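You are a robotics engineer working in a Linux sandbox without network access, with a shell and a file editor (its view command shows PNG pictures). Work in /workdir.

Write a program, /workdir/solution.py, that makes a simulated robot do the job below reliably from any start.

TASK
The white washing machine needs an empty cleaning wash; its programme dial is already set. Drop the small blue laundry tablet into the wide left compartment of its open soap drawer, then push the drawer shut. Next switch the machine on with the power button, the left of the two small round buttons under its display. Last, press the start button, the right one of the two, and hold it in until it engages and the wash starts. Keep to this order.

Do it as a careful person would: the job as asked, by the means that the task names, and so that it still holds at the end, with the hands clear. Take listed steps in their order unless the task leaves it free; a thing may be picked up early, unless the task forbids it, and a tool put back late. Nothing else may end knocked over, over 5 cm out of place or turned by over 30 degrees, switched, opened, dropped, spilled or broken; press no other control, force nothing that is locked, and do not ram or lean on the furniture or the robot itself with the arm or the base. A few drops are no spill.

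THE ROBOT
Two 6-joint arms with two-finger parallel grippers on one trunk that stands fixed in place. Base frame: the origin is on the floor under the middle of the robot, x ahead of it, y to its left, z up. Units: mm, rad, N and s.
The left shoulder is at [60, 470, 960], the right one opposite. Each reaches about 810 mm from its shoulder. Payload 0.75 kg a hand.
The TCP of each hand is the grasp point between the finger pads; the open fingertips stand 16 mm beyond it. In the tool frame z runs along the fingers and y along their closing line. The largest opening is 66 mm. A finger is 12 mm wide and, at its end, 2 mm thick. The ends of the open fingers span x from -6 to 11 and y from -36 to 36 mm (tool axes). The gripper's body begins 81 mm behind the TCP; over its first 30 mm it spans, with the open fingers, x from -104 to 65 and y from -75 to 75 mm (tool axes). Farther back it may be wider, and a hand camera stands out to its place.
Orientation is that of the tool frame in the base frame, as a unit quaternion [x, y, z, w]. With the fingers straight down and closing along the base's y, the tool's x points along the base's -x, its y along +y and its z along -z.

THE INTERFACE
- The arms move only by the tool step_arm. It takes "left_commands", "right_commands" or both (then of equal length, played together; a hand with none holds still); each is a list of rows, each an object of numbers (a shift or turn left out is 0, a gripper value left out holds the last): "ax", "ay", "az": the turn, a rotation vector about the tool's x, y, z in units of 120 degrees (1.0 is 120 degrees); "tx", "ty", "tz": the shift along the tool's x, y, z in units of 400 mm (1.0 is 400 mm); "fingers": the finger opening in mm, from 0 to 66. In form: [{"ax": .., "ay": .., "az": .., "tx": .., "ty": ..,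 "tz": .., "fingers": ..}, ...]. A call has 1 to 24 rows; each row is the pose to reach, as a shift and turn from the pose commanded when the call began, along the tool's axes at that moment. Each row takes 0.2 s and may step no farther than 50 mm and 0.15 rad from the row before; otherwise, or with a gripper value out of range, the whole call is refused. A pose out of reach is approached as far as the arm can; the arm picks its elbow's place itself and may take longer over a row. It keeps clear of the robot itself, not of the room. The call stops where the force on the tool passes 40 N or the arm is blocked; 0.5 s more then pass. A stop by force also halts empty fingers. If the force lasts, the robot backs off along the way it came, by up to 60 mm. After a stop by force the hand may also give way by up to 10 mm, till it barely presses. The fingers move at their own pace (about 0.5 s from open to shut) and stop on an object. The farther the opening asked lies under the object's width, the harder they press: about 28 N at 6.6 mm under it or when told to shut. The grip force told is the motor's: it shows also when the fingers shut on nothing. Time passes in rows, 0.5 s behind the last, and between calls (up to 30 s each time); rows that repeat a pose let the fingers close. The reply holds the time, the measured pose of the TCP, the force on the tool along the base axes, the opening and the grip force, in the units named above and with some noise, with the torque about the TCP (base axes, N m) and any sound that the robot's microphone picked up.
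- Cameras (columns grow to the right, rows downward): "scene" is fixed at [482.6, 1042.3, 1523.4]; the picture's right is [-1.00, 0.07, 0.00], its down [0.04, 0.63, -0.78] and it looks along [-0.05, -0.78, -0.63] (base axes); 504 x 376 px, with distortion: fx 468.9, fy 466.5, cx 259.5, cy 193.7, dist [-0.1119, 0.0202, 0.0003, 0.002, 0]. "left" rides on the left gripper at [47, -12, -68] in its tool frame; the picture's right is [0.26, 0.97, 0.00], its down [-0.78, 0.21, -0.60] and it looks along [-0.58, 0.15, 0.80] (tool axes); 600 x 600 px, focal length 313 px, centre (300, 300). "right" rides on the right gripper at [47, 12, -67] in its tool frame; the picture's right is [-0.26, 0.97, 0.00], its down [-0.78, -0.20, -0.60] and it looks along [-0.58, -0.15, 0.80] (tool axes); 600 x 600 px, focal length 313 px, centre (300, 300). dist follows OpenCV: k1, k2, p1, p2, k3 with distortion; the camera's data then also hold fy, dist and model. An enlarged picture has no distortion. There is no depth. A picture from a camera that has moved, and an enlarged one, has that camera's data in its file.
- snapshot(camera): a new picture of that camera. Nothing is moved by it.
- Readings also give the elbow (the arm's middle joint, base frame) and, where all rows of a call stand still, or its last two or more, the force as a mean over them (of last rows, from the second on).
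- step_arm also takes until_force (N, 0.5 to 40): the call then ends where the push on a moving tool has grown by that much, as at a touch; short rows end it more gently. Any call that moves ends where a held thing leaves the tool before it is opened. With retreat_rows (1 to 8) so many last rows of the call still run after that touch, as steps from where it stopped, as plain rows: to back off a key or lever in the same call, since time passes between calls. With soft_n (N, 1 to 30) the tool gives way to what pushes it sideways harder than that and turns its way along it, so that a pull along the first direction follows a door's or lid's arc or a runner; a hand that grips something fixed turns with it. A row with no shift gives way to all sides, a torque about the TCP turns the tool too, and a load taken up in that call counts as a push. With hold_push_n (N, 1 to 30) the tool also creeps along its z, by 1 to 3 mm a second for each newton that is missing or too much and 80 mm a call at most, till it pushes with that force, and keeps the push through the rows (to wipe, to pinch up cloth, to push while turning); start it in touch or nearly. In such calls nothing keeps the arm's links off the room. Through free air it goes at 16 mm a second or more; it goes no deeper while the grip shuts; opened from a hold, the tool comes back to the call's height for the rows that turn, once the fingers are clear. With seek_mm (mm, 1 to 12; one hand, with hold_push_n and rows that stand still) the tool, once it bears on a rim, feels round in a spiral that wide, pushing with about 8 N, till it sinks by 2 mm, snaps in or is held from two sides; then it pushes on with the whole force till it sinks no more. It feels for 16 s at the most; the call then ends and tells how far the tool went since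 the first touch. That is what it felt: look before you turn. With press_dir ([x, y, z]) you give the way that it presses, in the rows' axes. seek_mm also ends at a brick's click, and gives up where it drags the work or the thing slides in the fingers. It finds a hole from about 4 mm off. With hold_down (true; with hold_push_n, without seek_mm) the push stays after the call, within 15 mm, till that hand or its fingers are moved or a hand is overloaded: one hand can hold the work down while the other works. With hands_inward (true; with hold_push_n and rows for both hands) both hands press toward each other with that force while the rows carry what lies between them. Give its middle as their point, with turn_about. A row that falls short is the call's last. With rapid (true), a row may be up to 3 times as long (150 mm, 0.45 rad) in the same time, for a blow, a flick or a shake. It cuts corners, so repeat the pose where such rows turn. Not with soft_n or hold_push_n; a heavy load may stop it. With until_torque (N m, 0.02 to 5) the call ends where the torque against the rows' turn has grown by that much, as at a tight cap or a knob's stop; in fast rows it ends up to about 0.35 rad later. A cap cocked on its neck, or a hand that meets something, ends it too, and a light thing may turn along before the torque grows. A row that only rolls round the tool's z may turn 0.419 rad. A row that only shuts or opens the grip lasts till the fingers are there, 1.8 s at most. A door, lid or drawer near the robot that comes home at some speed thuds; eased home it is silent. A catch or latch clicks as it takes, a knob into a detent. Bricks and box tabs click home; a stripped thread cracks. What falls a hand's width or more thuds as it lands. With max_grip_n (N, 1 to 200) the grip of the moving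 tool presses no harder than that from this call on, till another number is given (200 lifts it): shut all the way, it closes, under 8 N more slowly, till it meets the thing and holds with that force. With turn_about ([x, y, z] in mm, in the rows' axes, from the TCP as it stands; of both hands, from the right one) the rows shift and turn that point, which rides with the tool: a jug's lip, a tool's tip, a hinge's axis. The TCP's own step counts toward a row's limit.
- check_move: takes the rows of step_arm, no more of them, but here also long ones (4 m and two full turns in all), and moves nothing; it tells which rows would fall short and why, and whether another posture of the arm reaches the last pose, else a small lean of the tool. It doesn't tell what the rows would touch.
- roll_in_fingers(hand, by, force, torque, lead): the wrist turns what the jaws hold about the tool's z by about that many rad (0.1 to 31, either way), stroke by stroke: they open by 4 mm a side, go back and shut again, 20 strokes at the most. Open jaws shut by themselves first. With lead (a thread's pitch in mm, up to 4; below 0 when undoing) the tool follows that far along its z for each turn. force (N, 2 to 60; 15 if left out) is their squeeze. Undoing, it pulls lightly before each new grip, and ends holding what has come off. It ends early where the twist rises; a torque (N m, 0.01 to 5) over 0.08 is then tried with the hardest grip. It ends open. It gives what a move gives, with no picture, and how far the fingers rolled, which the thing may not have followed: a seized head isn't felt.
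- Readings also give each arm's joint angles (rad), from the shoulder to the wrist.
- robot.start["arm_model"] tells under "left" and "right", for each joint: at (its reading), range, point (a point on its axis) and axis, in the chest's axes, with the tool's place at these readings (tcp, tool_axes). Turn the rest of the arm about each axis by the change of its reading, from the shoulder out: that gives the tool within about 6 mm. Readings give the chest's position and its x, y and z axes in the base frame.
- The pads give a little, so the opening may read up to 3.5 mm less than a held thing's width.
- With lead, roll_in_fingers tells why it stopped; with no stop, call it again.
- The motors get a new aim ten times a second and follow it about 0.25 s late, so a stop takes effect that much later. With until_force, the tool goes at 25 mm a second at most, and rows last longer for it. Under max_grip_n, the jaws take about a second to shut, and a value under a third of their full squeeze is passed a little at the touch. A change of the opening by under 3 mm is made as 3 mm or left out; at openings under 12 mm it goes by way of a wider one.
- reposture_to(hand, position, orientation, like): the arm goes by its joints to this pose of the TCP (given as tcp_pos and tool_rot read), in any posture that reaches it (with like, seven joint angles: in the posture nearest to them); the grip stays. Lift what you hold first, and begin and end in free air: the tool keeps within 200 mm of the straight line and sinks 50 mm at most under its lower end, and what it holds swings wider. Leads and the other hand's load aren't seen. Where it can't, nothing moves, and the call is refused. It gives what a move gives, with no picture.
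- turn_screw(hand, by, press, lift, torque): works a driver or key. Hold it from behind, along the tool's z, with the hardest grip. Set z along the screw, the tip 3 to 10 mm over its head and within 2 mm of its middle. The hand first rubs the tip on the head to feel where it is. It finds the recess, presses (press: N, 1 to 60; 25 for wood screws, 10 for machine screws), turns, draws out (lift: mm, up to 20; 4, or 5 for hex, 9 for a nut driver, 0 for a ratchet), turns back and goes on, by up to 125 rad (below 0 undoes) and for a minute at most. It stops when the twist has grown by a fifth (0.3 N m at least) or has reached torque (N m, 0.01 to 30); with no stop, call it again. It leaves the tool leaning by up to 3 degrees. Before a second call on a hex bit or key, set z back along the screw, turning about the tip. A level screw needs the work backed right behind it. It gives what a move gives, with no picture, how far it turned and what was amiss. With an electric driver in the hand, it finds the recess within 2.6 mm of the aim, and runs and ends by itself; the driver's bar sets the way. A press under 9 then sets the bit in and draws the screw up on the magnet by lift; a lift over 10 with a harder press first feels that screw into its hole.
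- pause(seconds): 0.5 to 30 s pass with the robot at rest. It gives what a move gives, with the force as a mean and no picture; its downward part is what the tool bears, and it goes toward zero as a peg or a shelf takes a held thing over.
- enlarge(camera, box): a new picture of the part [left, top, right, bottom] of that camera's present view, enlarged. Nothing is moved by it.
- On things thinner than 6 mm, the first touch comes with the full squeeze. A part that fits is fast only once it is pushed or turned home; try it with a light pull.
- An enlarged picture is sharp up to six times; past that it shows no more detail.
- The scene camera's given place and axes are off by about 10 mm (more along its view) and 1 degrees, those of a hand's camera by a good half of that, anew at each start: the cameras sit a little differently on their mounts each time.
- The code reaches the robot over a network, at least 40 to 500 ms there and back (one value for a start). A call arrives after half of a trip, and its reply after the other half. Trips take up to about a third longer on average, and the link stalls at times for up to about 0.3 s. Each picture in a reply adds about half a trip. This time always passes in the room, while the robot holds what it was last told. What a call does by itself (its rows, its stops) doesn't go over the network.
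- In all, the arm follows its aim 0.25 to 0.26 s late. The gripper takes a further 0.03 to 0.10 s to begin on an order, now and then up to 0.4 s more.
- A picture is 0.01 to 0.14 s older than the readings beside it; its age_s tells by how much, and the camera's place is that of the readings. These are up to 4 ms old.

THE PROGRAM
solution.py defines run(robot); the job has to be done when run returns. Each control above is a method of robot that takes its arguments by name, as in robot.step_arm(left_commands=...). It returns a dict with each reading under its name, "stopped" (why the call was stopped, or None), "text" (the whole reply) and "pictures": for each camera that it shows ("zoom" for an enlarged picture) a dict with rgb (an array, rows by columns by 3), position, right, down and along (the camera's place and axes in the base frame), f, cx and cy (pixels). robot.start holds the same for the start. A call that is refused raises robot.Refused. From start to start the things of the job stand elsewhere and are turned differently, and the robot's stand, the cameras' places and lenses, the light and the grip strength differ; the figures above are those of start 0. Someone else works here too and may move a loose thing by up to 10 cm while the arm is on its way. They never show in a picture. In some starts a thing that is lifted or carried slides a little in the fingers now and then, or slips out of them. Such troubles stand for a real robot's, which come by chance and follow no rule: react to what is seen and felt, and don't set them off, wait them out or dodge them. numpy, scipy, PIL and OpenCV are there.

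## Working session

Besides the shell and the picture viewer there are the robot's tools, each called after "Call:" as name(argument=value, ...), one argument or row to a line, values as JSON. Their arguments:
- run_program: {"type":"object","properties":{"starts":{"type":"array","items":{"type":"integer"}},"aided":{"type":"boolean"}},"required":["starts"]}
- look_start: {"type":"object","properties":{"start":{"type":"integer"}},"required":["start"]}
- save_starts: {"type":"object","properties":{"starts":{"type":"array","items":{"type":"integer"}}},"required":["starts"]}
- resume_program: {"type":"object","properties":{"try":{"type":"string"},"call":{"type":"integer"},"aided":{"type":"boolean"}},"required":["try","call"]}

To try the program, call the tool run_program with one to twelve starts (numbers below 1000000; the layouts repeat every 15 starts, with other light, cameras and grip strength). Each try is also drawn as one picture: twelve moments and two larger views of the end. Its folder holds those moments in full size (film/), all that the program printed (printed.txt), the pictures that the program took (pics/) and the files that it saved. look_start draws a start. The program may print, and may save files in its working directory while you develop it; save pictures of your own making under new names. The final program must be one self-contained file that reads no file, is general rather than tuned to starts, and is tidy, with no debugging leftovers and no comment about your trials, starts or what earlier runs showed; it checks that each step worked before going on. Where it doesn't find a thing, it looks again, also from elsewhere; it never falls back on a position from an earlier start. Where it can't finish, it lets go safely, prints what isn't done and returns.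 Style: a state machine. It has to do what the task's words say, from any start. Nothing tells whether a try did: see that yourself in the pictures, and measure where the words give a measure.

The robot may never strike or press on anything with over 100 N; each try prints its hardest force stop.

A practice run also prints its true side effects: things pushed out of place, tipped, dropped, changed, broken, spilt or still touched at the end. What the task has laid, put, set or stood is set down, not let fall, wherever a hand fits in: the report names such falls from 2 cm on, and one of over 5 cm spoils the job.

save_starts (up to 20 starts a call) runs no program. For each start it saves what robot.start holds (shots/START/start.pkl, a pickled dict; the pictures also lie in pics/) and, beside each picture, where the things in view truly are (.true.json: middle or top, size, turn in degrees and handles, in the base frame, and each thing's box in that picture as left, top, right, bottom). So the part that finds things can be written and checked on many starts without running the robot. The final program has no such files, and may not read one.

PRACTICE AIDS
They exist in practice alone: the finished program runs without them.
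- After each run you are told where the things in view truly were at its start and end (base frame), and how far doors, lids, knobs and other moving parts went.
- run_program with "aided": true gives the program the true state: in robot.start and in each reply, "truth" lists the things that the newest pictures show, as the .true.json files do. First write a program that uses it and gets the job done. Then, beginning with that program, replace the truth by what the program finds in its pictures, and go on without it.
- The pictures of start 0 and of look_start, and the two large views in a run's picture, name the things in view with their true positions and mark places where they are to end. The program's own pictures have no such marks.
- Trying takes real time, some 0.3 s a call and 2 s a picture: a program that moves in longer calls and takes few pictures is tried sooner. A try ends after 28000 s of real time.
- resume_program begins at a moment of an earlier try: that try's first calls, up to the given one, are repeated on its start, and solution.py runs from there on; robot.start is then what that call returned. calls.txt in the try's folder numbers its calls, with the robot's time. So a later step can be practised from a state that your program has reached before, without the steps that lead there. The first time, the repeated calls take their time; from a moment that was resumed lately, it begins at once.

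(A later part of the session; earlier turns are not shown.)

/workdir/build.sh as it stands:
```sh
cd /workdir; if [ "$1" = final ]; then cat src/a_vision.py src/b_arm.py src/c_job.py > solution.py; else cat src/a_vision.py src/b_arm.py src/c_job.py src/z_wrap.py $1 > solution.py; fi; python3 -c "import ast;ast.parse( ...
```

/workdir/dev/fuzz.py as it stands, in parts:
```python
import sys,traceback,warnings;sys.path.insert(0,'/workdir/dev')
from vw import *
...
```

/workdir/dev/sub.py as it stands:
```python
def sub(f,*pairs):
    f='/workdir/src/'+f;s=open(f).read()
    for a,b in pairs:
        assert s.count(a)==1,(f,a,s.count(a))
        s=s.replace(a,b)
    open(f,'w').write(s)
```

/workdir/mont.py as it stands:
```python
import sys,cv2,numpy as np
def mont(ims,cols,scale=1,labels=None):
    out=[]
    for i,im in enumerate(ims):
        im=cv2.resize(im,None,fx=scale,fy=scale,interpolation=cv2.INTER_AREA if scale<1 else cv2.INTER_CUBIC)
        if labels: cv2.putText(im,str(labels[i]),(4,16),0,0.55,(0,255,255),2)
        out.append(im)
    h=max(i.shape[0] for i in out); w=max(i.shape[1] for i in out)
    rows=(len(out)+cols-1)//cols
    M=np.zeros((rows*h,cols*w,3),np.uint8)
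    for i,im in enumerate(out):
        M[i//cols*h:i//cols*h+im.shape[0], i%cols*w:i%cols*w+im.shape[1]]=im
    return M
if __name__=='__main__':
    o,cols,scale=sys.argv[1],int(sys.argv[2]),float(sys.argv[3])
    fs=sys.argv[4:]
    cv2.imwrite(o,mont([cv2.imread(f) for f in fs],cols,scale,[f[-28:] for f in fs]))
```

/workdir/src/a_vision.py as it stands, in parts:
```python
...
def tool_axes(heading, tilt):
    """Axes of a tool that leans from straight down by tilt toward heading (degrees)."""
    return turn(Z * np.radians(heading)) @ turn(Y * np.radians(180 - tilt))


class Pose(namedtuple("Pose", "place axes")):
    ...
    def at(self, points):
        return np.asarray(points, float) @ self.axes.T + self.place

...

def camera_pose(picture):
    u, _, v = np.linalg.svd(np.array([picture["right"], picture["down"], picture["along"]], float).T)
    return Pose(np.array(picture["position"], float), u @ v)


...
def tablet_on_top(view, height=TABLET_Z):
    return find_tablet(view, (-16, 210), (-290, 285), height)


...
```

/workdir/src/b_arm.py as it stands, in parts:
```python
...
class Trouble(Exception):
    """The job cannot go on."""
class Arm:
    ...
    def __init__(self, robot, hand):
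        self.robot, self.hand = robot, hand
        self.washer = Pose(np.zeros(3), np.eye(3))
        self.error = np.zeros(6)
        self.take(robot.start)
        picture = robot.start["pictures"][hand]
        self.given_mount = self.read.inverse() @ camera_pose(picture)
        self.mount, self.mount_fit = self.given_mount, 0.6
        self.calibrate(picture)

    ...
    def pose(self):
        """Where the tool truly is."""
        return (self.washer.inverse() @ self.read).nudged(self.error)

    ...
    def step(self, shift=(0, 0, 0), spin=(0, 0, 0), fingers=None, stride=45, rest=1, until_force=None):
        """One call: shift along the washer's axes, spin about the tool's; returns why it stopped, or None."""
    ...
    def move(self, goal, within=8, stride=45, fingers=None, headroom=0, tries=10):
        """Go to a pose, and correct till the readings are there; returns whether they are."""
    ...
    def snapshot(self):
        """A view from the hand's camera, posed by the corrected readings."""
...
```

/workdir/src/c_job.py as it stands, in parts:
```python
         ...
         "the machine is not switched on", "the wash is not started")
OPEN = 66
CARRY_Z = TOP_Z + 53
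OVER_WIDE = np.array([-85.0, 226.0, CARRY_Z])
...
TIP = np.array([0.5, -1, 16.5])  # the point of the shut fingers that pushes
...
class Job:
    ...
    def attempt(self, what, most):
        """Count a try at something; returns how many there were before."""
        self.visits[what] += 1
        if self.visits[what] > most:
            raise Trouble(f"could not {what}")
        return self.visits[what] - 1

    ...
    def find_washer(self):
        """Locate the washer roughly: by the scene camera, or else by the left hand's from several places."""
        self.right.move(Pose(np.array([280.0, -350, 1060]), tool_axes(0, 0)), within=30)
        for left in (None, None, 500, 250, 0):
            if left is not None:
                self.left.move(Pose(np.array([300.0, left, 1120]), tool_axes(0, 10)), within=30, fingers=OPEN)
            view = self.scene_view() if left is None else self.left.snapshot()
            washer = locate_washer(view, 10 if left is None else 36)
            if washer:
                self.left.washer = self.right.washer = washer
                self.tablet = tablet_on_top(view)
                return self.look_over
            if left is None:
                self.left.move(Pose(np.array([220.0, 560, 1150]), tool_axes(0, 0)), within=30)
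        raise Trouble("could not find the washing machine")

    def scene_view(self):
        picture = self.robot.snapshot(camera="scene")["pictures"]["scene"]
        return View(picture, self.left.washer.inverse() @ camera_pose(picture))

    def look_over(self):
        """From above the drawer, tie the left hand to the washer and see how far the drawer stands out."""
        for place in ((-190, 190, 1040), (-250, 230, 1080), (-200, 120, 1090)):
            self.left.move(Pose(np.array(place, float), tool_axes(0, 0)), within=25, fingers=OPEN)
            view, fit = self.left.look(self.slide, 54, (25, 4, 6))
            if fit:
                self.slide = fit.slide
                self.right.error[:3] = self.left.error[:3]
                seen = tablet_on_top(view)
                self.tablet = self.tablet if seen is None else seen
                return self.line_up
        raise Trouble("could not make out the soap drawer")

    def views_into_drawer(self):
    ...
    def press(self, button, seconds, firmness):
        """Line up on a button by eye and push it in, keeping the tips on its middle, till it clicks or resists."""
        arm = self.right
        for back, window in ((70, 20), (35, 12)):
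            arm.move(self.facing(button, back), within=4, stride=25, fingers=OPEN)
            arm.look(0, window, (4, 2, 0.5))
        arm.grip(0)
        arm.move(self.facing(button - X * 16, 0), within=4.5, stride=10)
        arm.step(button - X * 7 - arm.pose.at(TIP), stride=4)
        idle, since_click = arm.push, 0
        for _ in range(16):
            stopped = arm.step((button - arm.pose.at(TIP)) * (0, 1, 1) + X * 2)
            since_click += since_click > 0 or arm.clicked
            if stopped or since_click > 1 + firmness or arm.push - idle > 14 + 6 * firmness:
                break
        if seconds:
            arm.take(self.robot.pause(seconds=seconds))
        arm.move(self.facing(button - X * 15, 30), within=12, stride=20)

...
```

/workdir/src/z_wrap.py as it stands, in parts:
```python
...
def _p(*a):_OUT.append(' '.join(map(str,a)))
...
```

```bash
cd /workdir; cat > tmp/e.py <<'E'
import sys;sys.path.insert(0,'/workdir/dev')
from sub import sub
sub('c_job.py',('''        idle, since_click = arm.push, 0
        for _ in range(16):
            stopped = arm.step((button - arm.pose.at(TIP)) * (0, 1, 1) + X * 2)
            since_click += since_click > 0 or arm.clicked
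            if stopped or since_click > 1 + firmness or arm.push - idle > 14 + 6 * firmness:
                break
''','''        idle, clicked = arm.push, False
        for _ in range(18):
            stopped = arm.step((button - arm.pose.at(TIP)) * (0, 1, 1) + X * 2)
            clicked |= arm.clicked
            if stopped or arm.push - idle > (7 if clicked else 14) + 4 * firmness:
                break
'''),('keeping the tips on its middle, till it clicks or resists.','keeping the tips on its middle, till it goes no farther.'))
E
python3 tmp/e.py; sed -n 1,22p runs/016_start3909/trace.txt | cut -c1-160; python3 dev/vw.py 016_start3909 0.8 5 6;  sed -n '/STATE pick/,/STATE carry/p' runs/016_start303/trace.txt | cut -c1-260; sed -n '/STATE pick/,/STATE carry/p' runs/016_start6012/trace.txt | cut -c1-200
```

```text
STATE find_washer
  #1 step r t=3.0 n=7 d=269.8 [ 281.4 -350.2 1058.7] F [9.1 6.3 6.1] op 65.9 0.2  
  fit (178, 0.88, 180.2) [-31.  -25.9 -12.3   0.2   0.    1.8]
  fit (178, 0.89, 180.3) [ 43.8 -25.4 -13.    0.3  -0.   -2.1]
  fit (178, 0.88, 180.3) [ 42.  -32.3 -13.    0.3  -0.   -2.1]
  fit (176, 0.86, 180.3) [-30.9 -49.  -12.7   0.2   0.1   1.8]
  tablet [ 42.  87. 865.]
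STATE look_over
  #3 step l t=8.2 n=14 d=542.4 [-191.7  191.9 1033.7] F [-14.5  11.5  -8.5] op 65.9 0.1  
  fit None [0. 0. 0. 0. 0. 0.]
  #5 step l t=11.5 n=3 d=83.9 [-244.7  225.7 1074.3] F [ 13.1 -10.1   5.7] op 65.9 0.1  
  fit (330, 0.82, 180.8) [-34.8 -50.6  -1.3  -0.7  -0.1  -0.5]
  tablet [ 42.  89. 865.]
STATE line_up
  #7 step l t=16.8 n=14 d=254.1 [-89.3 227.1 925.3] F [-21.8   6.6  -3.4] op 65.9 0.1  
  fit (392, 0.84, 190.0) [-10.8  -8.   -0.9  -0.1   0.1  -0.4]
STATE pick
  #9 step l t=21.1 n=12 d=120.3 [ -81.4  146.7 1004.1] F [18.  -8.2  1.7] op 65.9 0.0  
  #10 step l t=22.2 n=2 d=14.3 [ -83.8  145.9 1017.7] F [14.  -7.2 -0.2] op 65.9 0.2  
  tablet [ 32.  90. 865.]
  ranged [ 37.8  87.7 859.8]
  #12 step l t=24.6 n=5 d=90.9 [-32.  119.3 965.3] F [-17.7   9.4  -2.9] op 65.9 0.0  
STATE pick
  #8 step l t=17.9 n=10 d=137.0 [-73.3 124.1 989.8] F [ 16.6 -13.2   0. ] op 66.0 0.0  
  #9 step l t=19.3 n=2 d=24.8 [ -75.8  123.5 1014.9] F [ 13.6 -13.3   1. ] op 66.0 0.1  
  tablet [ 32.  22. 865.]
  ranged [ 27.2  26.1 870.1]
  #11 step l t=22.2 n=5 d=92.4 [-47.1  87.9 968.4] F [-0.3 -2.   3. ] op 66.0 0.0  left hand out of reach, approached as far as the arm can: row 4 (row 4: the arm can't take that pose from this posture; short by 6.0 mm and 0.017 rad)
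  #12 step l t=23.7 n=3 d=32.9 [-47.3  83.9 936.1] F [-3.1 -0.5  2.4] op 66.0 0.0  
  tablet [  9.   28.  870.1]
  ranged [ 18.   20.8 864.8]
  #14 step l t=26.2 n=4 d=64.7 [-11.9  48.6 891.6] F [-11.2  16.    5.2] op 66.0 0.1  
  #15 step l t=27.4 n=2 d=6.5 [-11.   46.9 894.8] F [-9.  15.3  5. ] op 66.0 0.0  
  tablet [ 32.   24.  864.8]
  ranged [ 27.6  25.9 867.4]
  #17 step l t=30.3 n=5 d=46.5 [ 22.6  23.  876.6] F [-15.4  19.3   4.5] op 66.0 0.0  
  #18 step l t=31.5 n=2 d=5.6 [ 26.7  26.2 876. ] F [-15.8  19.4   5. ] op 66.0 0.1  
  #19 step l t=33.4 n=3 d=0.0 [ 27.6  26.8 876. ] F [-12.   11.5   6.2] op 29.8 24.8  
  #20 step l t=35.0 n=4 d=41.7 [ 20.8  32.2 885.1] F [ 18.8 -20.4  -8.9] op 29.8 24.7  
STATE carry
STATE pick
  #7 step l t=15.6 n=12 d=101.8 [-72.6 184.4 997.8] F [20.5 -8.5  1.8] op 66.0 0.1  
  #8 step l t=16.5 n=2 d=17.5 [ -78.9  184.4 1013.8] F [19.4 -9.   2.6] op 66.0 0.0  
  tablet [ 52. 118. 865.]
  ranged [ 74.  108.8 844.7]
  #10 step l t=19.0 n=6 d=127.6 [-12.8 149.8 927.8] F [-15.9   8.    3.3] op 66.0 0.1  
  #11 step l t=19.9 n=2 d=16.6 [-10.5 148.8 915.3] F [-5.9  2.7  5.4] op 66.0 0.1  
  tablet [ 84.  98. 847.]
  ranged [ 56.5 113.3 859.8]
  #13 step l t=21.7 n=3 d=45.8 [ 26.2 132.2 893.4] F [-22.8  11.4   0.6] op 66.0 0.1  
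  tablet [ 55.  116.  859.8]
  ranged [ 54.1 116.  860.5]
  #15 step l t=23.6 n=4 d=41.2 [ 55.1 116.6 868.5] F [-26.4  15.2   0.8] op 66.0 0.1  
  #16 step l t=25.0 n=3 d=0.0 [ 55.6 116.6 868.6] F [-21.9  13.5   0.6] op 29.0 33.1  
  #17 step l t=26.4 n=4 d=41.8 [ 48.  119.9 880.6] F [ 27.3 -14.4  -6.2] op 29.0 33.1  
STATE carry
```

View /workdir/tmp/m.png

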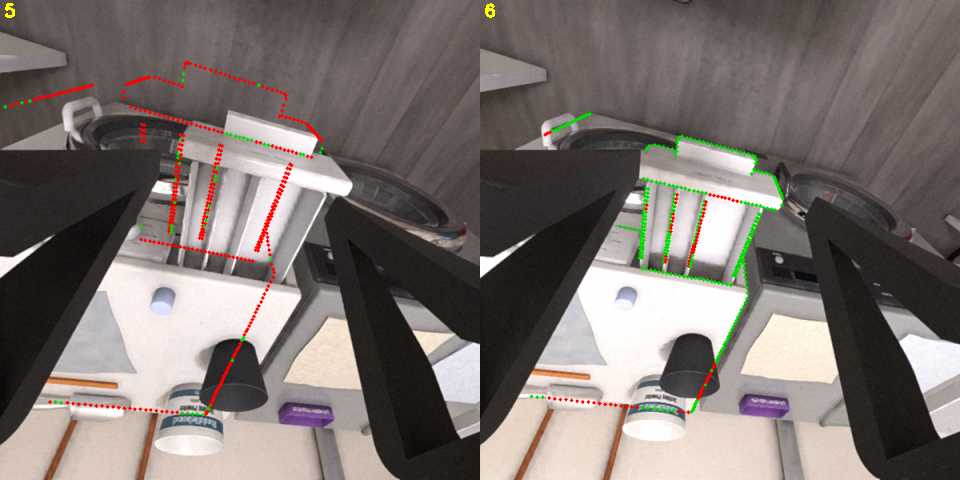

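```bash
cd /workdir; cat > tmp/e.py <<'E'
import sys;sys.path.insert(0,'/workdir/dev')
from sub import sub
sub('c_job.py',('''        self.right.move(Pose(np.array([280.0, -350, 1060]), tool_axes(0, 0)), within=30)
        for left in (None, None, 500, 250, 0):
            if left is not None:
                self.left.move(Pose(np.array([300.0, left, 1120]), tool_axes(0, 10)), within=30, fingers=OPEN)
            view = self.scene_view() if left is None else self.left.snapshot()
            washer = locate_washer(view, 10 if left is None else 36)
            if washer:
                self.left.washer = self.right.washer = washer
                self.tablet = tablet_on_top(view)
                return self.look_over
            if left is None:
                self.left.move(Pose(np.array([220.0, 560, 1150]), tool_axes(0, 0)), within=30)
        raise Trouble("could not find the washing machine")
''','''        camera, place = LOOKOUTS[self.attempt("make out the washing machine", len(LOOKOUTS))]
        self.left.washer = self.right.washer = BASE
        self.right.move(Pose(np.array([280.0, -350, 1060]), tool_axes(0, 0)), within=30)
        if place:
            self.left.move(Pose(np.array(place, float), tool_axes(0, 10)), within=30, fingers=OPEN)
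        view, window = (self.scene_view(), 10) if camera == "scene" else (self.left.snapshot(), 36)
        washer = locate_washer(view, window)
        if not washer:
            return self.find_washer
        self.left.washer = self.right.washer = washer
        self.tablet = tablet_on_top(view)
        return self.look_over
'''),('''        raise Trouble("could not make out the soap drawer")
''','''        return self.find_washer
'''),('''OPEN = 66
''','''LOOKOUTS = (("scene", None), ("scene", (220, 560, 1150)),  # a camera, and the left hand's place in the base frame
            ("hand", (300, 500, 1120)), ("hand", (300, 250, 1120)), ("hand", (300, 0, 1120)))
OPEN = 66
'''))
sub('b_arm.py',('self.washer = Pose(np.zeros(3), np.eye(3))','self.washer = BASE'))
sub('a_vision.py',('''def camera_pose(picture):''','''BASE = Pose(np.zeros(3), np.eye(3))


def camera_pose(picture):'''))
E
python3 tmp/e.py
cat > dev/x_fall.py <<'E'

# ---- emulated faults (dev only)
_PLAN={(299,746,1078):'badscene',(365,205,1032):'noscene',(273,100,1066):'badscene'}
_run2=run
def run(robot):
    global locate_washer
    key=np.array(robot.start['left_tcp_pos']);m=[v for k,v in _PLAN.items() if np.linalg.norm(key-k)<5];m=m[0] if m else 'none';_p('STATE MODE'+m)
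    lw=locate_washer
    if m=='noscene':locate_washer=lambda view,w:None if w==10 else lw(view,w)
    if m=='badscene':
        def bad(view,w):
            r=lw(view,w)
            return Pose(r.place+(-90,120,0),r.axes) if w==10 and r else r
        locate_washer=bad
    _run2(robot)
E
bash build.sh dev/x_fall.py
```

```text
977 solution.py
```

Call:
run_program(
  starts=[0,1,2,600008],
)

```text
start 0: the program ran to its end; ended at 172 s after 108 calls; force stops 1, the hardest at 40 N; side effects: none; picture: runs/017_start0/film.png
truly, at the start (base frame, mm): laundry tablet middle [679.0, 210.0, 865.0], turned -157.0 degrees; washer soap drawer middle [537.0, 255.0, 770.0], slid to 180.0 (shut 0.0, open 200.0); washer power button middle [634.0, -80.0, 760.0], slid to -0.0 (shut 0.0, open 2.0); washer start button middle [634.0, -185.0, 760.0], slid to -0.0 (shut 0.0, open 2.0); washer program dial middle [626.0, 75.0, 776.0], turned to 45.0 degrees (shut 0.0, open 315.0); dryer program dial middle [606.0, 695.0, 776.0], turned to 0.0 degrees (shut 0.0, open 315.0); utility room door lever middle [545.0, -485.0, 950.0], turned to -0.0 degrees (shut 0.0, open 40.0)
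truly, at the end (base frame, mm): washer soap drawer middle [717.0, 255.0, 770.0], slid to -0.0 (shut 0.0, open 200.0); washer power button middle [634.0, -80.0, 760.0], slid to -0.0 (shut 0.0, open 2.0); washer start button middle [634.0, -185.0, 760.0], slid to -0.0 (shut 0.0, open 2.0); utility room door lever middle [545.0, -485.0, 950.0], turned to -0.0 degrees (shut 0.0, open 40.0); washer program dial middle [626.0, 75.0, 776.0], turned to 45.0 degrees (shut 0.0, open 315.0); painter rag middle [857.0, -31.0, 851.0], its own corners [[698.0, 74.0, 851.0], [748.0, -181.0, 852.0], [1007.0, -133.0, 851.0], [956.0, 122.0, 852.0]], 100% lying open
truly, parts that move: washer soap drawer slides from 0 (shut) to 200 (open) mm: 180 at the start, -0 to 180 on the way, -0 at the end; washer power button slides from 0 (shut) to 2 (open) mm: -0 at the start, -0 to 2 on the way, -0 at the end; washer start button slides from 0 (shut) to 2 (open) mm: -0 at the start, -0 to 2 on the way, -0 at the end; washer program dial turns from 0 (shut) to 315 (open) degrees: 45 at the start, 45 to 45 on the way, 45 at the end; dryer program dial turns from 0 (shut) to 315 (open) degrees: 0 at the start, 0 to 0 on the way, 0 at the end; utility room door lever turns from 0 (shut) to 40 (open) degrees: -0 at the start, -0 to -0 on the way, -0 at the end; dryer power button slides from 0 (shut) to 2 (open) mm: -0 at the start, -0 to -0 on the way, -0 at the end; dryer start button slides from 0 (shut) to 2 (open) mm: -0 at the start, -0 to -0 on the way, -0 at the end
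The tablet is in the drawer, the drawer is shut and the wash is running.

start 1: the program ran to its end; ended at 190 s after 97 calls; force stops 0; side effects: none; picture: runs/017_start1/film.png
truly, at the start (base frame, mm): laundry tablet middle [671.0, 189.0, 865.0], turned 102.0 degrees; washer soap drawer inside top [560.0, 249.0, 741.0], turned -90.0 degrees; washer soap drawer middle [537.0, 206.0, 770.0], slid to 180.0 (shut 0.0, open 200.0); washer power button middle [634.0, -130.0, 760.0], slid to -0.0 (shut 0.0, open 2.0); washer start button middle [634.0, -235.0, 760.0], slid to -0.0 (shut 0.0, open 2.0); washer program dial middle [626.0, 25.0, 776.0], turned to 45.0 degrees (shut 0.0, open 315.0); dryer start button middle [614.0, 385.0, 760.0], slid to -0.0 (shut 0.0, open 2.0)
truly, at the end (base frame, mm): washer soap drawer middle [717.0, 206.0, 770.0], slid to 0.0 (shut 0.0, open 200.0); washer start button middle [634.0, -235.0, 760.0], slid to -0.0 (shut 0.0, open 2.0); utility room door lever middle [545.0, -535.0, 950.0], turned to -0.0 degrees (shut 0.0, open 40.0); washer program dial middle [626.0, 25.0, 776.0], turned to 45.0 degrees (shut 0.0, open 315.0); painter rag middle [857.0, -81.0, 851.0], its own corners [[697.0, 24.0, 851.0], [748.0, -231.0, 852.0], [1007.0, -183.0, 851.0], [956.0, 72.0, 852.0]], 100% lying open; dryer start button middle [614.0, 385.0, 760.0], slid to -0.0 (shut 0.0, open 2.0)
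truly, parts that move: washer soap drawer slides from 0 (shut) to 200 (open) mm: 180 at the start, 0 to 180 on the way, 0 at the end; washer power button slides from 0 (shut) to 2 (open) mm: -0 at the start, -0 to 2 on the way, -0 at the end; washer start button slides from 0 (shut) to 2 (open) mm: -0 at the start, -0 to 2 on the way, -0 at the end; washer program dial turns from 0 (shut) to 315 (open) degrees: 45 at the start, 45 to 45 on the way, 45 at the end; dryer start button slides from 0 (shut) to 2 (open) mm: -0 at the start, -0 to -0 on the way, -0 at the end; utility room door lever turns from 0 (shut) to 40 (open) degrees: -0 at the start, -0 to -0 on the way, -0 at the end; dryer power button slides from 0 (shut) to 2 (open) mm: -0 at the start, -0 to -0 on the way, -0 at the end; dryer program dial turns from 0 (shut) to 315 (open) degrees: 0 at the start, 0 to 0 on the way, 0 at the end
The tablet is in the drawer, the drawer is shut and the wash is running.

start 2: the program ran to its end; ended at 193 s after 110 calls; force stops 1, the hardest at 40 N; side effects: none; picture: runs/017_start2/film.png
truly, at the start (base frame, mm): laundry tablet middle [623.0, 62.0, 865.0], turned -109.0 degrees; washer soap drawer inside top [510.0, 249.0, 741.0], turned -90.0 degrees; washer soap drawer middle [487.0, 206.0, 770.0], slid to 180.0 (shut 0.0, open 200.0); washer power button middle [584.0, -130.0, 760.0], slid to -0.0 (shut 0.0, open 2.0); washer start button middle [584.0, -235.0, 760.0], slid to -0.0 (shut 0.0, open 2.0); washer program dial middle [576.0, 25.0, 776.0], turned to 45.0 degrees (shut 0.0, open 315.0); utility room door lever middle [495.0, -535.0, 950.0], turned to -0.0 degrees (shut 0.0, open 40.0)
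truly, at the end (base frame, mm): washer soap drawer middle [667.0, 206.0, 770.0], slid to 0.0 (shut 0.0, open 200.0); utility room door lever middle [495.0, -535.0, 950.0], turned to -0.0 degrees (shut 0.0, open 40.0); washer program dial middle [576.0, 25.0, 776.0], turned to 45.0 degrees (shut 0.0, open 315.0); painter rag middle [807.0, -81.0, 851.0], its own corners [[647.0, 24.0, 851.0], [698.0, -231.0, 852.0], [957.0, -183.0, 851.0], [906.0, 72.0, 852.0]], 100% lying open; dryer start button middle [564.0, 385.0, 760.0], slid to -0.0 (shut 0.0, open 2.0)
truly, parts that move: washer soap drawer slides from 0 (shut) to 200 (open) mm: 180 at the start, -0 to 180 on the way, 0 at the end; washer power button slides from 0 (shut) to 2 (open) mm: -0 at the start, -0 to 2 on the way, -0 at the end; washer start button slides from 0 (shut) to 2 (open) mm: -0 at the start, -0 to 2 on the way, -0 at the end; washer program dial turns from 0 (shut) to 315 (open) degrees: 45 at the start, 45 to 45 on the way, 45 at the end; utility room door lever turns from 0 (shut) to 40 (open) degrees: -0 at the start, -0 to -0 on the way, -0 at the end; dryer start button slides from 0 (shut) to 2 (open) mm: -0 at the start, -0 to -0 on the way, -0 at the end; dryer power button slides from 0 (shut) to 2 (open) mm: -0 at the start, -0 to -0 on the way, -0 at the end; dryer program dial turns from 0 (shut) to 315 (open) degrees: 0 at the start, 0 to 0 on the way, 0 at the end
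The tablet is in the drawer, the drawer is shut and the wash is running.

start 600008: the program ran to its end; ended at 161 s after 91 calls; force stops 1, the hardest at 40 N; side effects: none; picture: runs/017_start600008/film.png
truly, at the start (base frame, mm): laundry tablet middle [614.0, 60.0, 865.0], turned 167.0 degrees; washer soap drawer inside top [510.0, 199.0, 741.0], turned -90.0 degrees; washer soap drawer middle [487.0, 156.0, 770.0], slid to 180.0 (shut 0.0, open 200.0); washer power button middle [584.0, -180.0, 760.0], slid to -0.0 (shut 0.0, open 2.0); washer start button middle [584.0, -285.0, 760.0], slid to -0.0 (shut 0.0, open 2.0); washer program dial middle [576.0, -25.0, 776.0], turned to 45.0 degrees (shut 0.0, open 315.0); dryer start button middle [564.0, 335.0, 760.0], slid to -0.0 (shut 0.0, open 2.0); rubber mixing bowl middle [729.0, 150.0, 893.0], turned -90.0 degrees
truly, at the end (base frame, mm): washer soap drawer middle [667.0, 156.0, 770.0], slid to -0.0 (shut 0.0, open 200.0); utility room door lever middle [495.0, -585.0, 950.0], turned to -0.0 degrees (shut 0.0, open 40.0); washer program dial middle [576.0, -25.0, 776.0], turned to 45.0 degrees (shut 0.0, open 315.0); painter rag middle [807.0, -131.0, 851.0], its own corners [[647.0, -26.0, 851.0], [698.0, -281.0, 852.0], [957.0, -233.0, 851.0], [906.0, 22.0, 852.0]], 100% lying open
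truly, parts that move: washer soap drawer slides from 0 (shut) to 200 (open) mm: 180 at the start, -0 to 180 on the way, -0 at the end; washer power button slides from 0 (shut) to 2 (open) mm: -0 at the start, -0 to 2 on the way, -0 at the end; washer start button slides from 0 (shut) to 2 (open) mm: -0 at the start, -0 to 2 on the way, -0 at the end; washer program dial turns from 0 (shut) to 315 (open) degrees: 45 at the start, 45 to 45 on the way, 45 at the end; dryer start button slides from 0 (shut) to 2 (open) mm: -0 at the start, -0 to -0 on the way, -0 at the end; utility room door lever turns from 0 (shut) to 40 (open) degrees: -0 at the start, -0 to -0 on the way, -0 at the end; dryer program dial turns from 0 (shut) to 315 (open) degrees: 0 at the start, 0 to 0 on the way, 0 at the end; washer door turns from 0 (shut) to 130 (open) degrees: 0 at the start, 0 to 0 on the way, 0 at the end
The tablet is in the drawer, the drawer is shut and the wash is running.
```

```bash
cd /workdir; python3 dev/sm.py 017; for s in 0 1 2 600008; do grep -h "paus" runs/017_start$s/trace.txt | cut -c1-140; done; bash build.sh final; sed -n '/^# -* the job/,$p' solution.py | head -120; grep -n "_p(\|open(\|pickle\|trial\|start [0-9]" solution.py
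```

```text
017_start0 MODEB 39,135 LOOK_ NOFIT NOFIT NOFIT NOFIT 39,135 LOOK_ NOFIT NOFIT NOFIT NOFIT NOFIT NOFIT None LOOK_ 40,136 LINE_ PICK 44,131,863 42,130,864 41,130,864 CARRY DROP CHECK -88,245 SHUT_ STOP( the force on the tool passed its limit ) <click> PRESS <click> PRESS <click> d0.076
017_start1 MODEN 33,164 LOOK_ 32,165 LINE_ PICK 34,166,863 35,167,864 34,167,864 CARRY DROP CHECK -84,247 SHUT_ <click> PRESS <click> PRESS <click> d0.176
017_start2 MODEB 34,36 LOOK_ NOFIT NOFIT NOFIT NOFIT 33,36 LOOK_ NOFIT NOFIT NOFIT NOFIT NOFIT NOFIT NOFIT None LOOK_ None LINE_ SEARC 39,32 PICK 35,34,869 34,35,869 34,35,868 CARRY DROP CHECK -82,243 SHUT_ STOP( the force on the tool passed its limit ) <click> s0.5 PRESS <click> PRESS <click> d0.068
017_start600008 MODEN 26,86 LOOK_ None LINE_ PICK 23,86,871 24,87,870 26,87,870 CARRY DROP CHECK -86,243 SHUT_ STOP( the force on the tool passed its limit ) <click> PRESS <click> PRESS <click> d0.171
  #103 paus r t=165.6 n=1 d=0.0 [ -16.6 -266.   765.8] F [-17.8  -6.9   9.6] op 0.0 21.3  
  #92 paus r t=181.3 n=1 d=0.0 [ -17.3 -263.9  765.9] F [-23.8  -8.2  14.5] op 0.0 25.4  
  #105 paus r t=186.1 n=1 d=0.0 [ -18.1 -264.5  766.2] F [-23.9  -9.6  12.5] op 0.0 24.6  
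  #86 paus r t=152.8 n=1 d=0.0 [ -17.1 -262.7  765.1] F [-24.9  -5.4  14.5] op 0.0 21.3  
907 solution.py
# ------------------------------------------------------------------ the job

STEPS = ("the tablet is not in the wide compartment", "the drawer is not shut",
         "the machine is not switched on", "the wash is not started")
LOOKOUTS = (("scene", None), ("scene", (220, 560, 1150)),  # a camera, and the left hand's place in the base frame
            ("hand", (300, 500, 1120)), ("hand", (300, 250, 1120)), ("hand", (300, 0, 1120)))
OPEN = 66
CARRY_Z = TOP_Z + 53
OVER_WIDE = np.array([-85.0, 226.0, CARRY_Z])
INTO_WIDE = tool_axes(-90, 0)
PAD = np.array([2.7, 0, 3])  # the point of the tool that takes the tablet's middle
TIP = np.array([0.5, -1, 16.5])  # the point of the shut fingers that pushes
LEAN = 36
DRAWER_FRONT = np.array([PANEL.low[0], DRAWER_Y, 798])
DRAWER_PUSHES = ((3, 14), (5, 40), (7, None), (9, None))  # mm a row, and the force that ends the push
PRESS_TILT = 68
PRESS_POSTURE = [0.5, 0.6, 0, 2.1, 0, -0.8, 0]


class Job:
    """The state machine: each state does one step, checks it, and returns the next state."""

    def __init__(self, robot):
        self.robot = robot
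        self.left, self.right = Arm(robot, "left"), Arm(robot, "right")
        self.slide = DRAWER_OPEN
        self.tablet = None
        self.digits = None
        self.done = 0
        self.visits = Counter()

    def run(self):
        state = self.find_washer
        try:
            while state:
                state = state()
        except (Trouble, self.robot.Refused) as trouble:
            print(f"Stopped: {trouble}. Not done: {'; '.join(STEPS[self.done:]) or 'the hands are not clear'}.")
            self.let_go()

    def attempt(self, what, most):
        """Count a try at something; returns how many there were before."""
        self.visits[what] += 1
        if self.visits[what] > most:
            raise Trouble(f"could not {what}")
        return self.visits[what] - 1

    # -------------------------------------------------------------- finding things

    def find_washer(self):
        """Locate the washer roughly: by the scene camera, or else by the left hand's from several places."""
        camera, place = LOOKOUTS[self.attempt("make out the washing machine", len(LOOKOUTS))]
        self.left.washer = self.right.washer = BASE
        self.right.move(Pose(np.array([280.0, -350, 1060]), tool_axes(0, 0)), within=30)
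        if place:
            self.left.move(Pose(np.array(place, float), tool_axes(0, 10)), within=30, fingers=OPEN)
        view, window = (self.scene_view(), 10) if camera == "scene" else (self.left.snapshot(), 36)
        washer = locate_washer(view, window)
        if not washer:
            return self.find_washer
        self.left.washer = self.right.washer = washer
        self.tablet = tablet_on_top(view)
        return self.look_over

    def scene_view(self):
        picture = self.robot.snapshot(camera="scene")["pictures"]["scene"]
        return View(picture, self.left.washer.inverse() @ camera_pose(picture))

    def look_over(self):
        """From above the drawer, tie the left hand to the washer and see how far the drawer stands out."""
        for place in ((-190, 190, 1040), (-250, 230, 1080), (-200, 120, 1090)):
            self.left.move(Pose(np.array(place, float), tool_axes(0, 0)), within=25, fingers=OPEN)
            view, fit = self.left.look(self.slide, 54, (25, 4, 6))
            if fit:
                self.slide = fit.slide
                self.right.error[:3] = self.left.error[:3]
                seen = tablet_on_top(view)
                self.tablet = self.tablet if seen is None else seen
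                return self.line_up
        return self.find_washer

    def views_into_drawer(self):
        """Views of the open drawer from one place after another, each of which ties the left hand to it."""
        for offset in ((0, 0, 15), (-25, -30, 25), (-50, 0, 50)):
            self.left.move(Pose(OVER_WIDE + offset, INTO_WIDE), within=12, fingers=OPEN)
            view, fit = self.left.look(self.slide, 32, (7, 3, 4))
            if fit:
                self.slide = fit.slide
                yield view

    def line_up(self):
        """Measure the hand's error over the wide compartment while no tablet blocks the camera's view."""
        if next(self.views_into_drawer(), None) is None:
            self.attempt("make out the wide compartment", 1)
            return self.look_over
        return self.search if self.tablet is None else self.pick

    def search(self):
        """Look for the tablet on the washer's top: where it last was, and then from elsewhere."""
        self.attempt("find the tablet", 8)
        spots = [] if self.tablet is None else [self.tablet]
        for spot in spots + [np.array([10, y, TABLET_Z]) for y in (200, 80, -40)]:
            self.left.move(self.grasp_pose(spot, 220), within=20, fingers=OPEN)
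            self.tablet = tablet_on_top(self.left.snapshot())
            if self.tablet is not None:
                return self.pick
        view = self.scene_view()
        register(view, self.slide, 20, (25, 2, 0.5))
        self.tablet = tablet_on_top(view)
        return self.check_drop if self.tablet is None else self.pick

    # -------------------------------------------------------------- the tablet

    def grasp_pose(self, tablet, back):
        """The left hand round the tablet, or drawn back from there; it leans as much as the reach asks for."""
        lean = np.degrees(np.arcsin(np.clip((self.left.reach_to(tablet) - 560) / 200, 0, 1)))
        axes = self.left.axes_to(tablet, np.clip(lean, LEAN, 62 if back < 150 else 45))
        return Pose(tablet + Z * 4 - axes @ (PAD + Z * back), axes)

    def sight_tablet(self):
```

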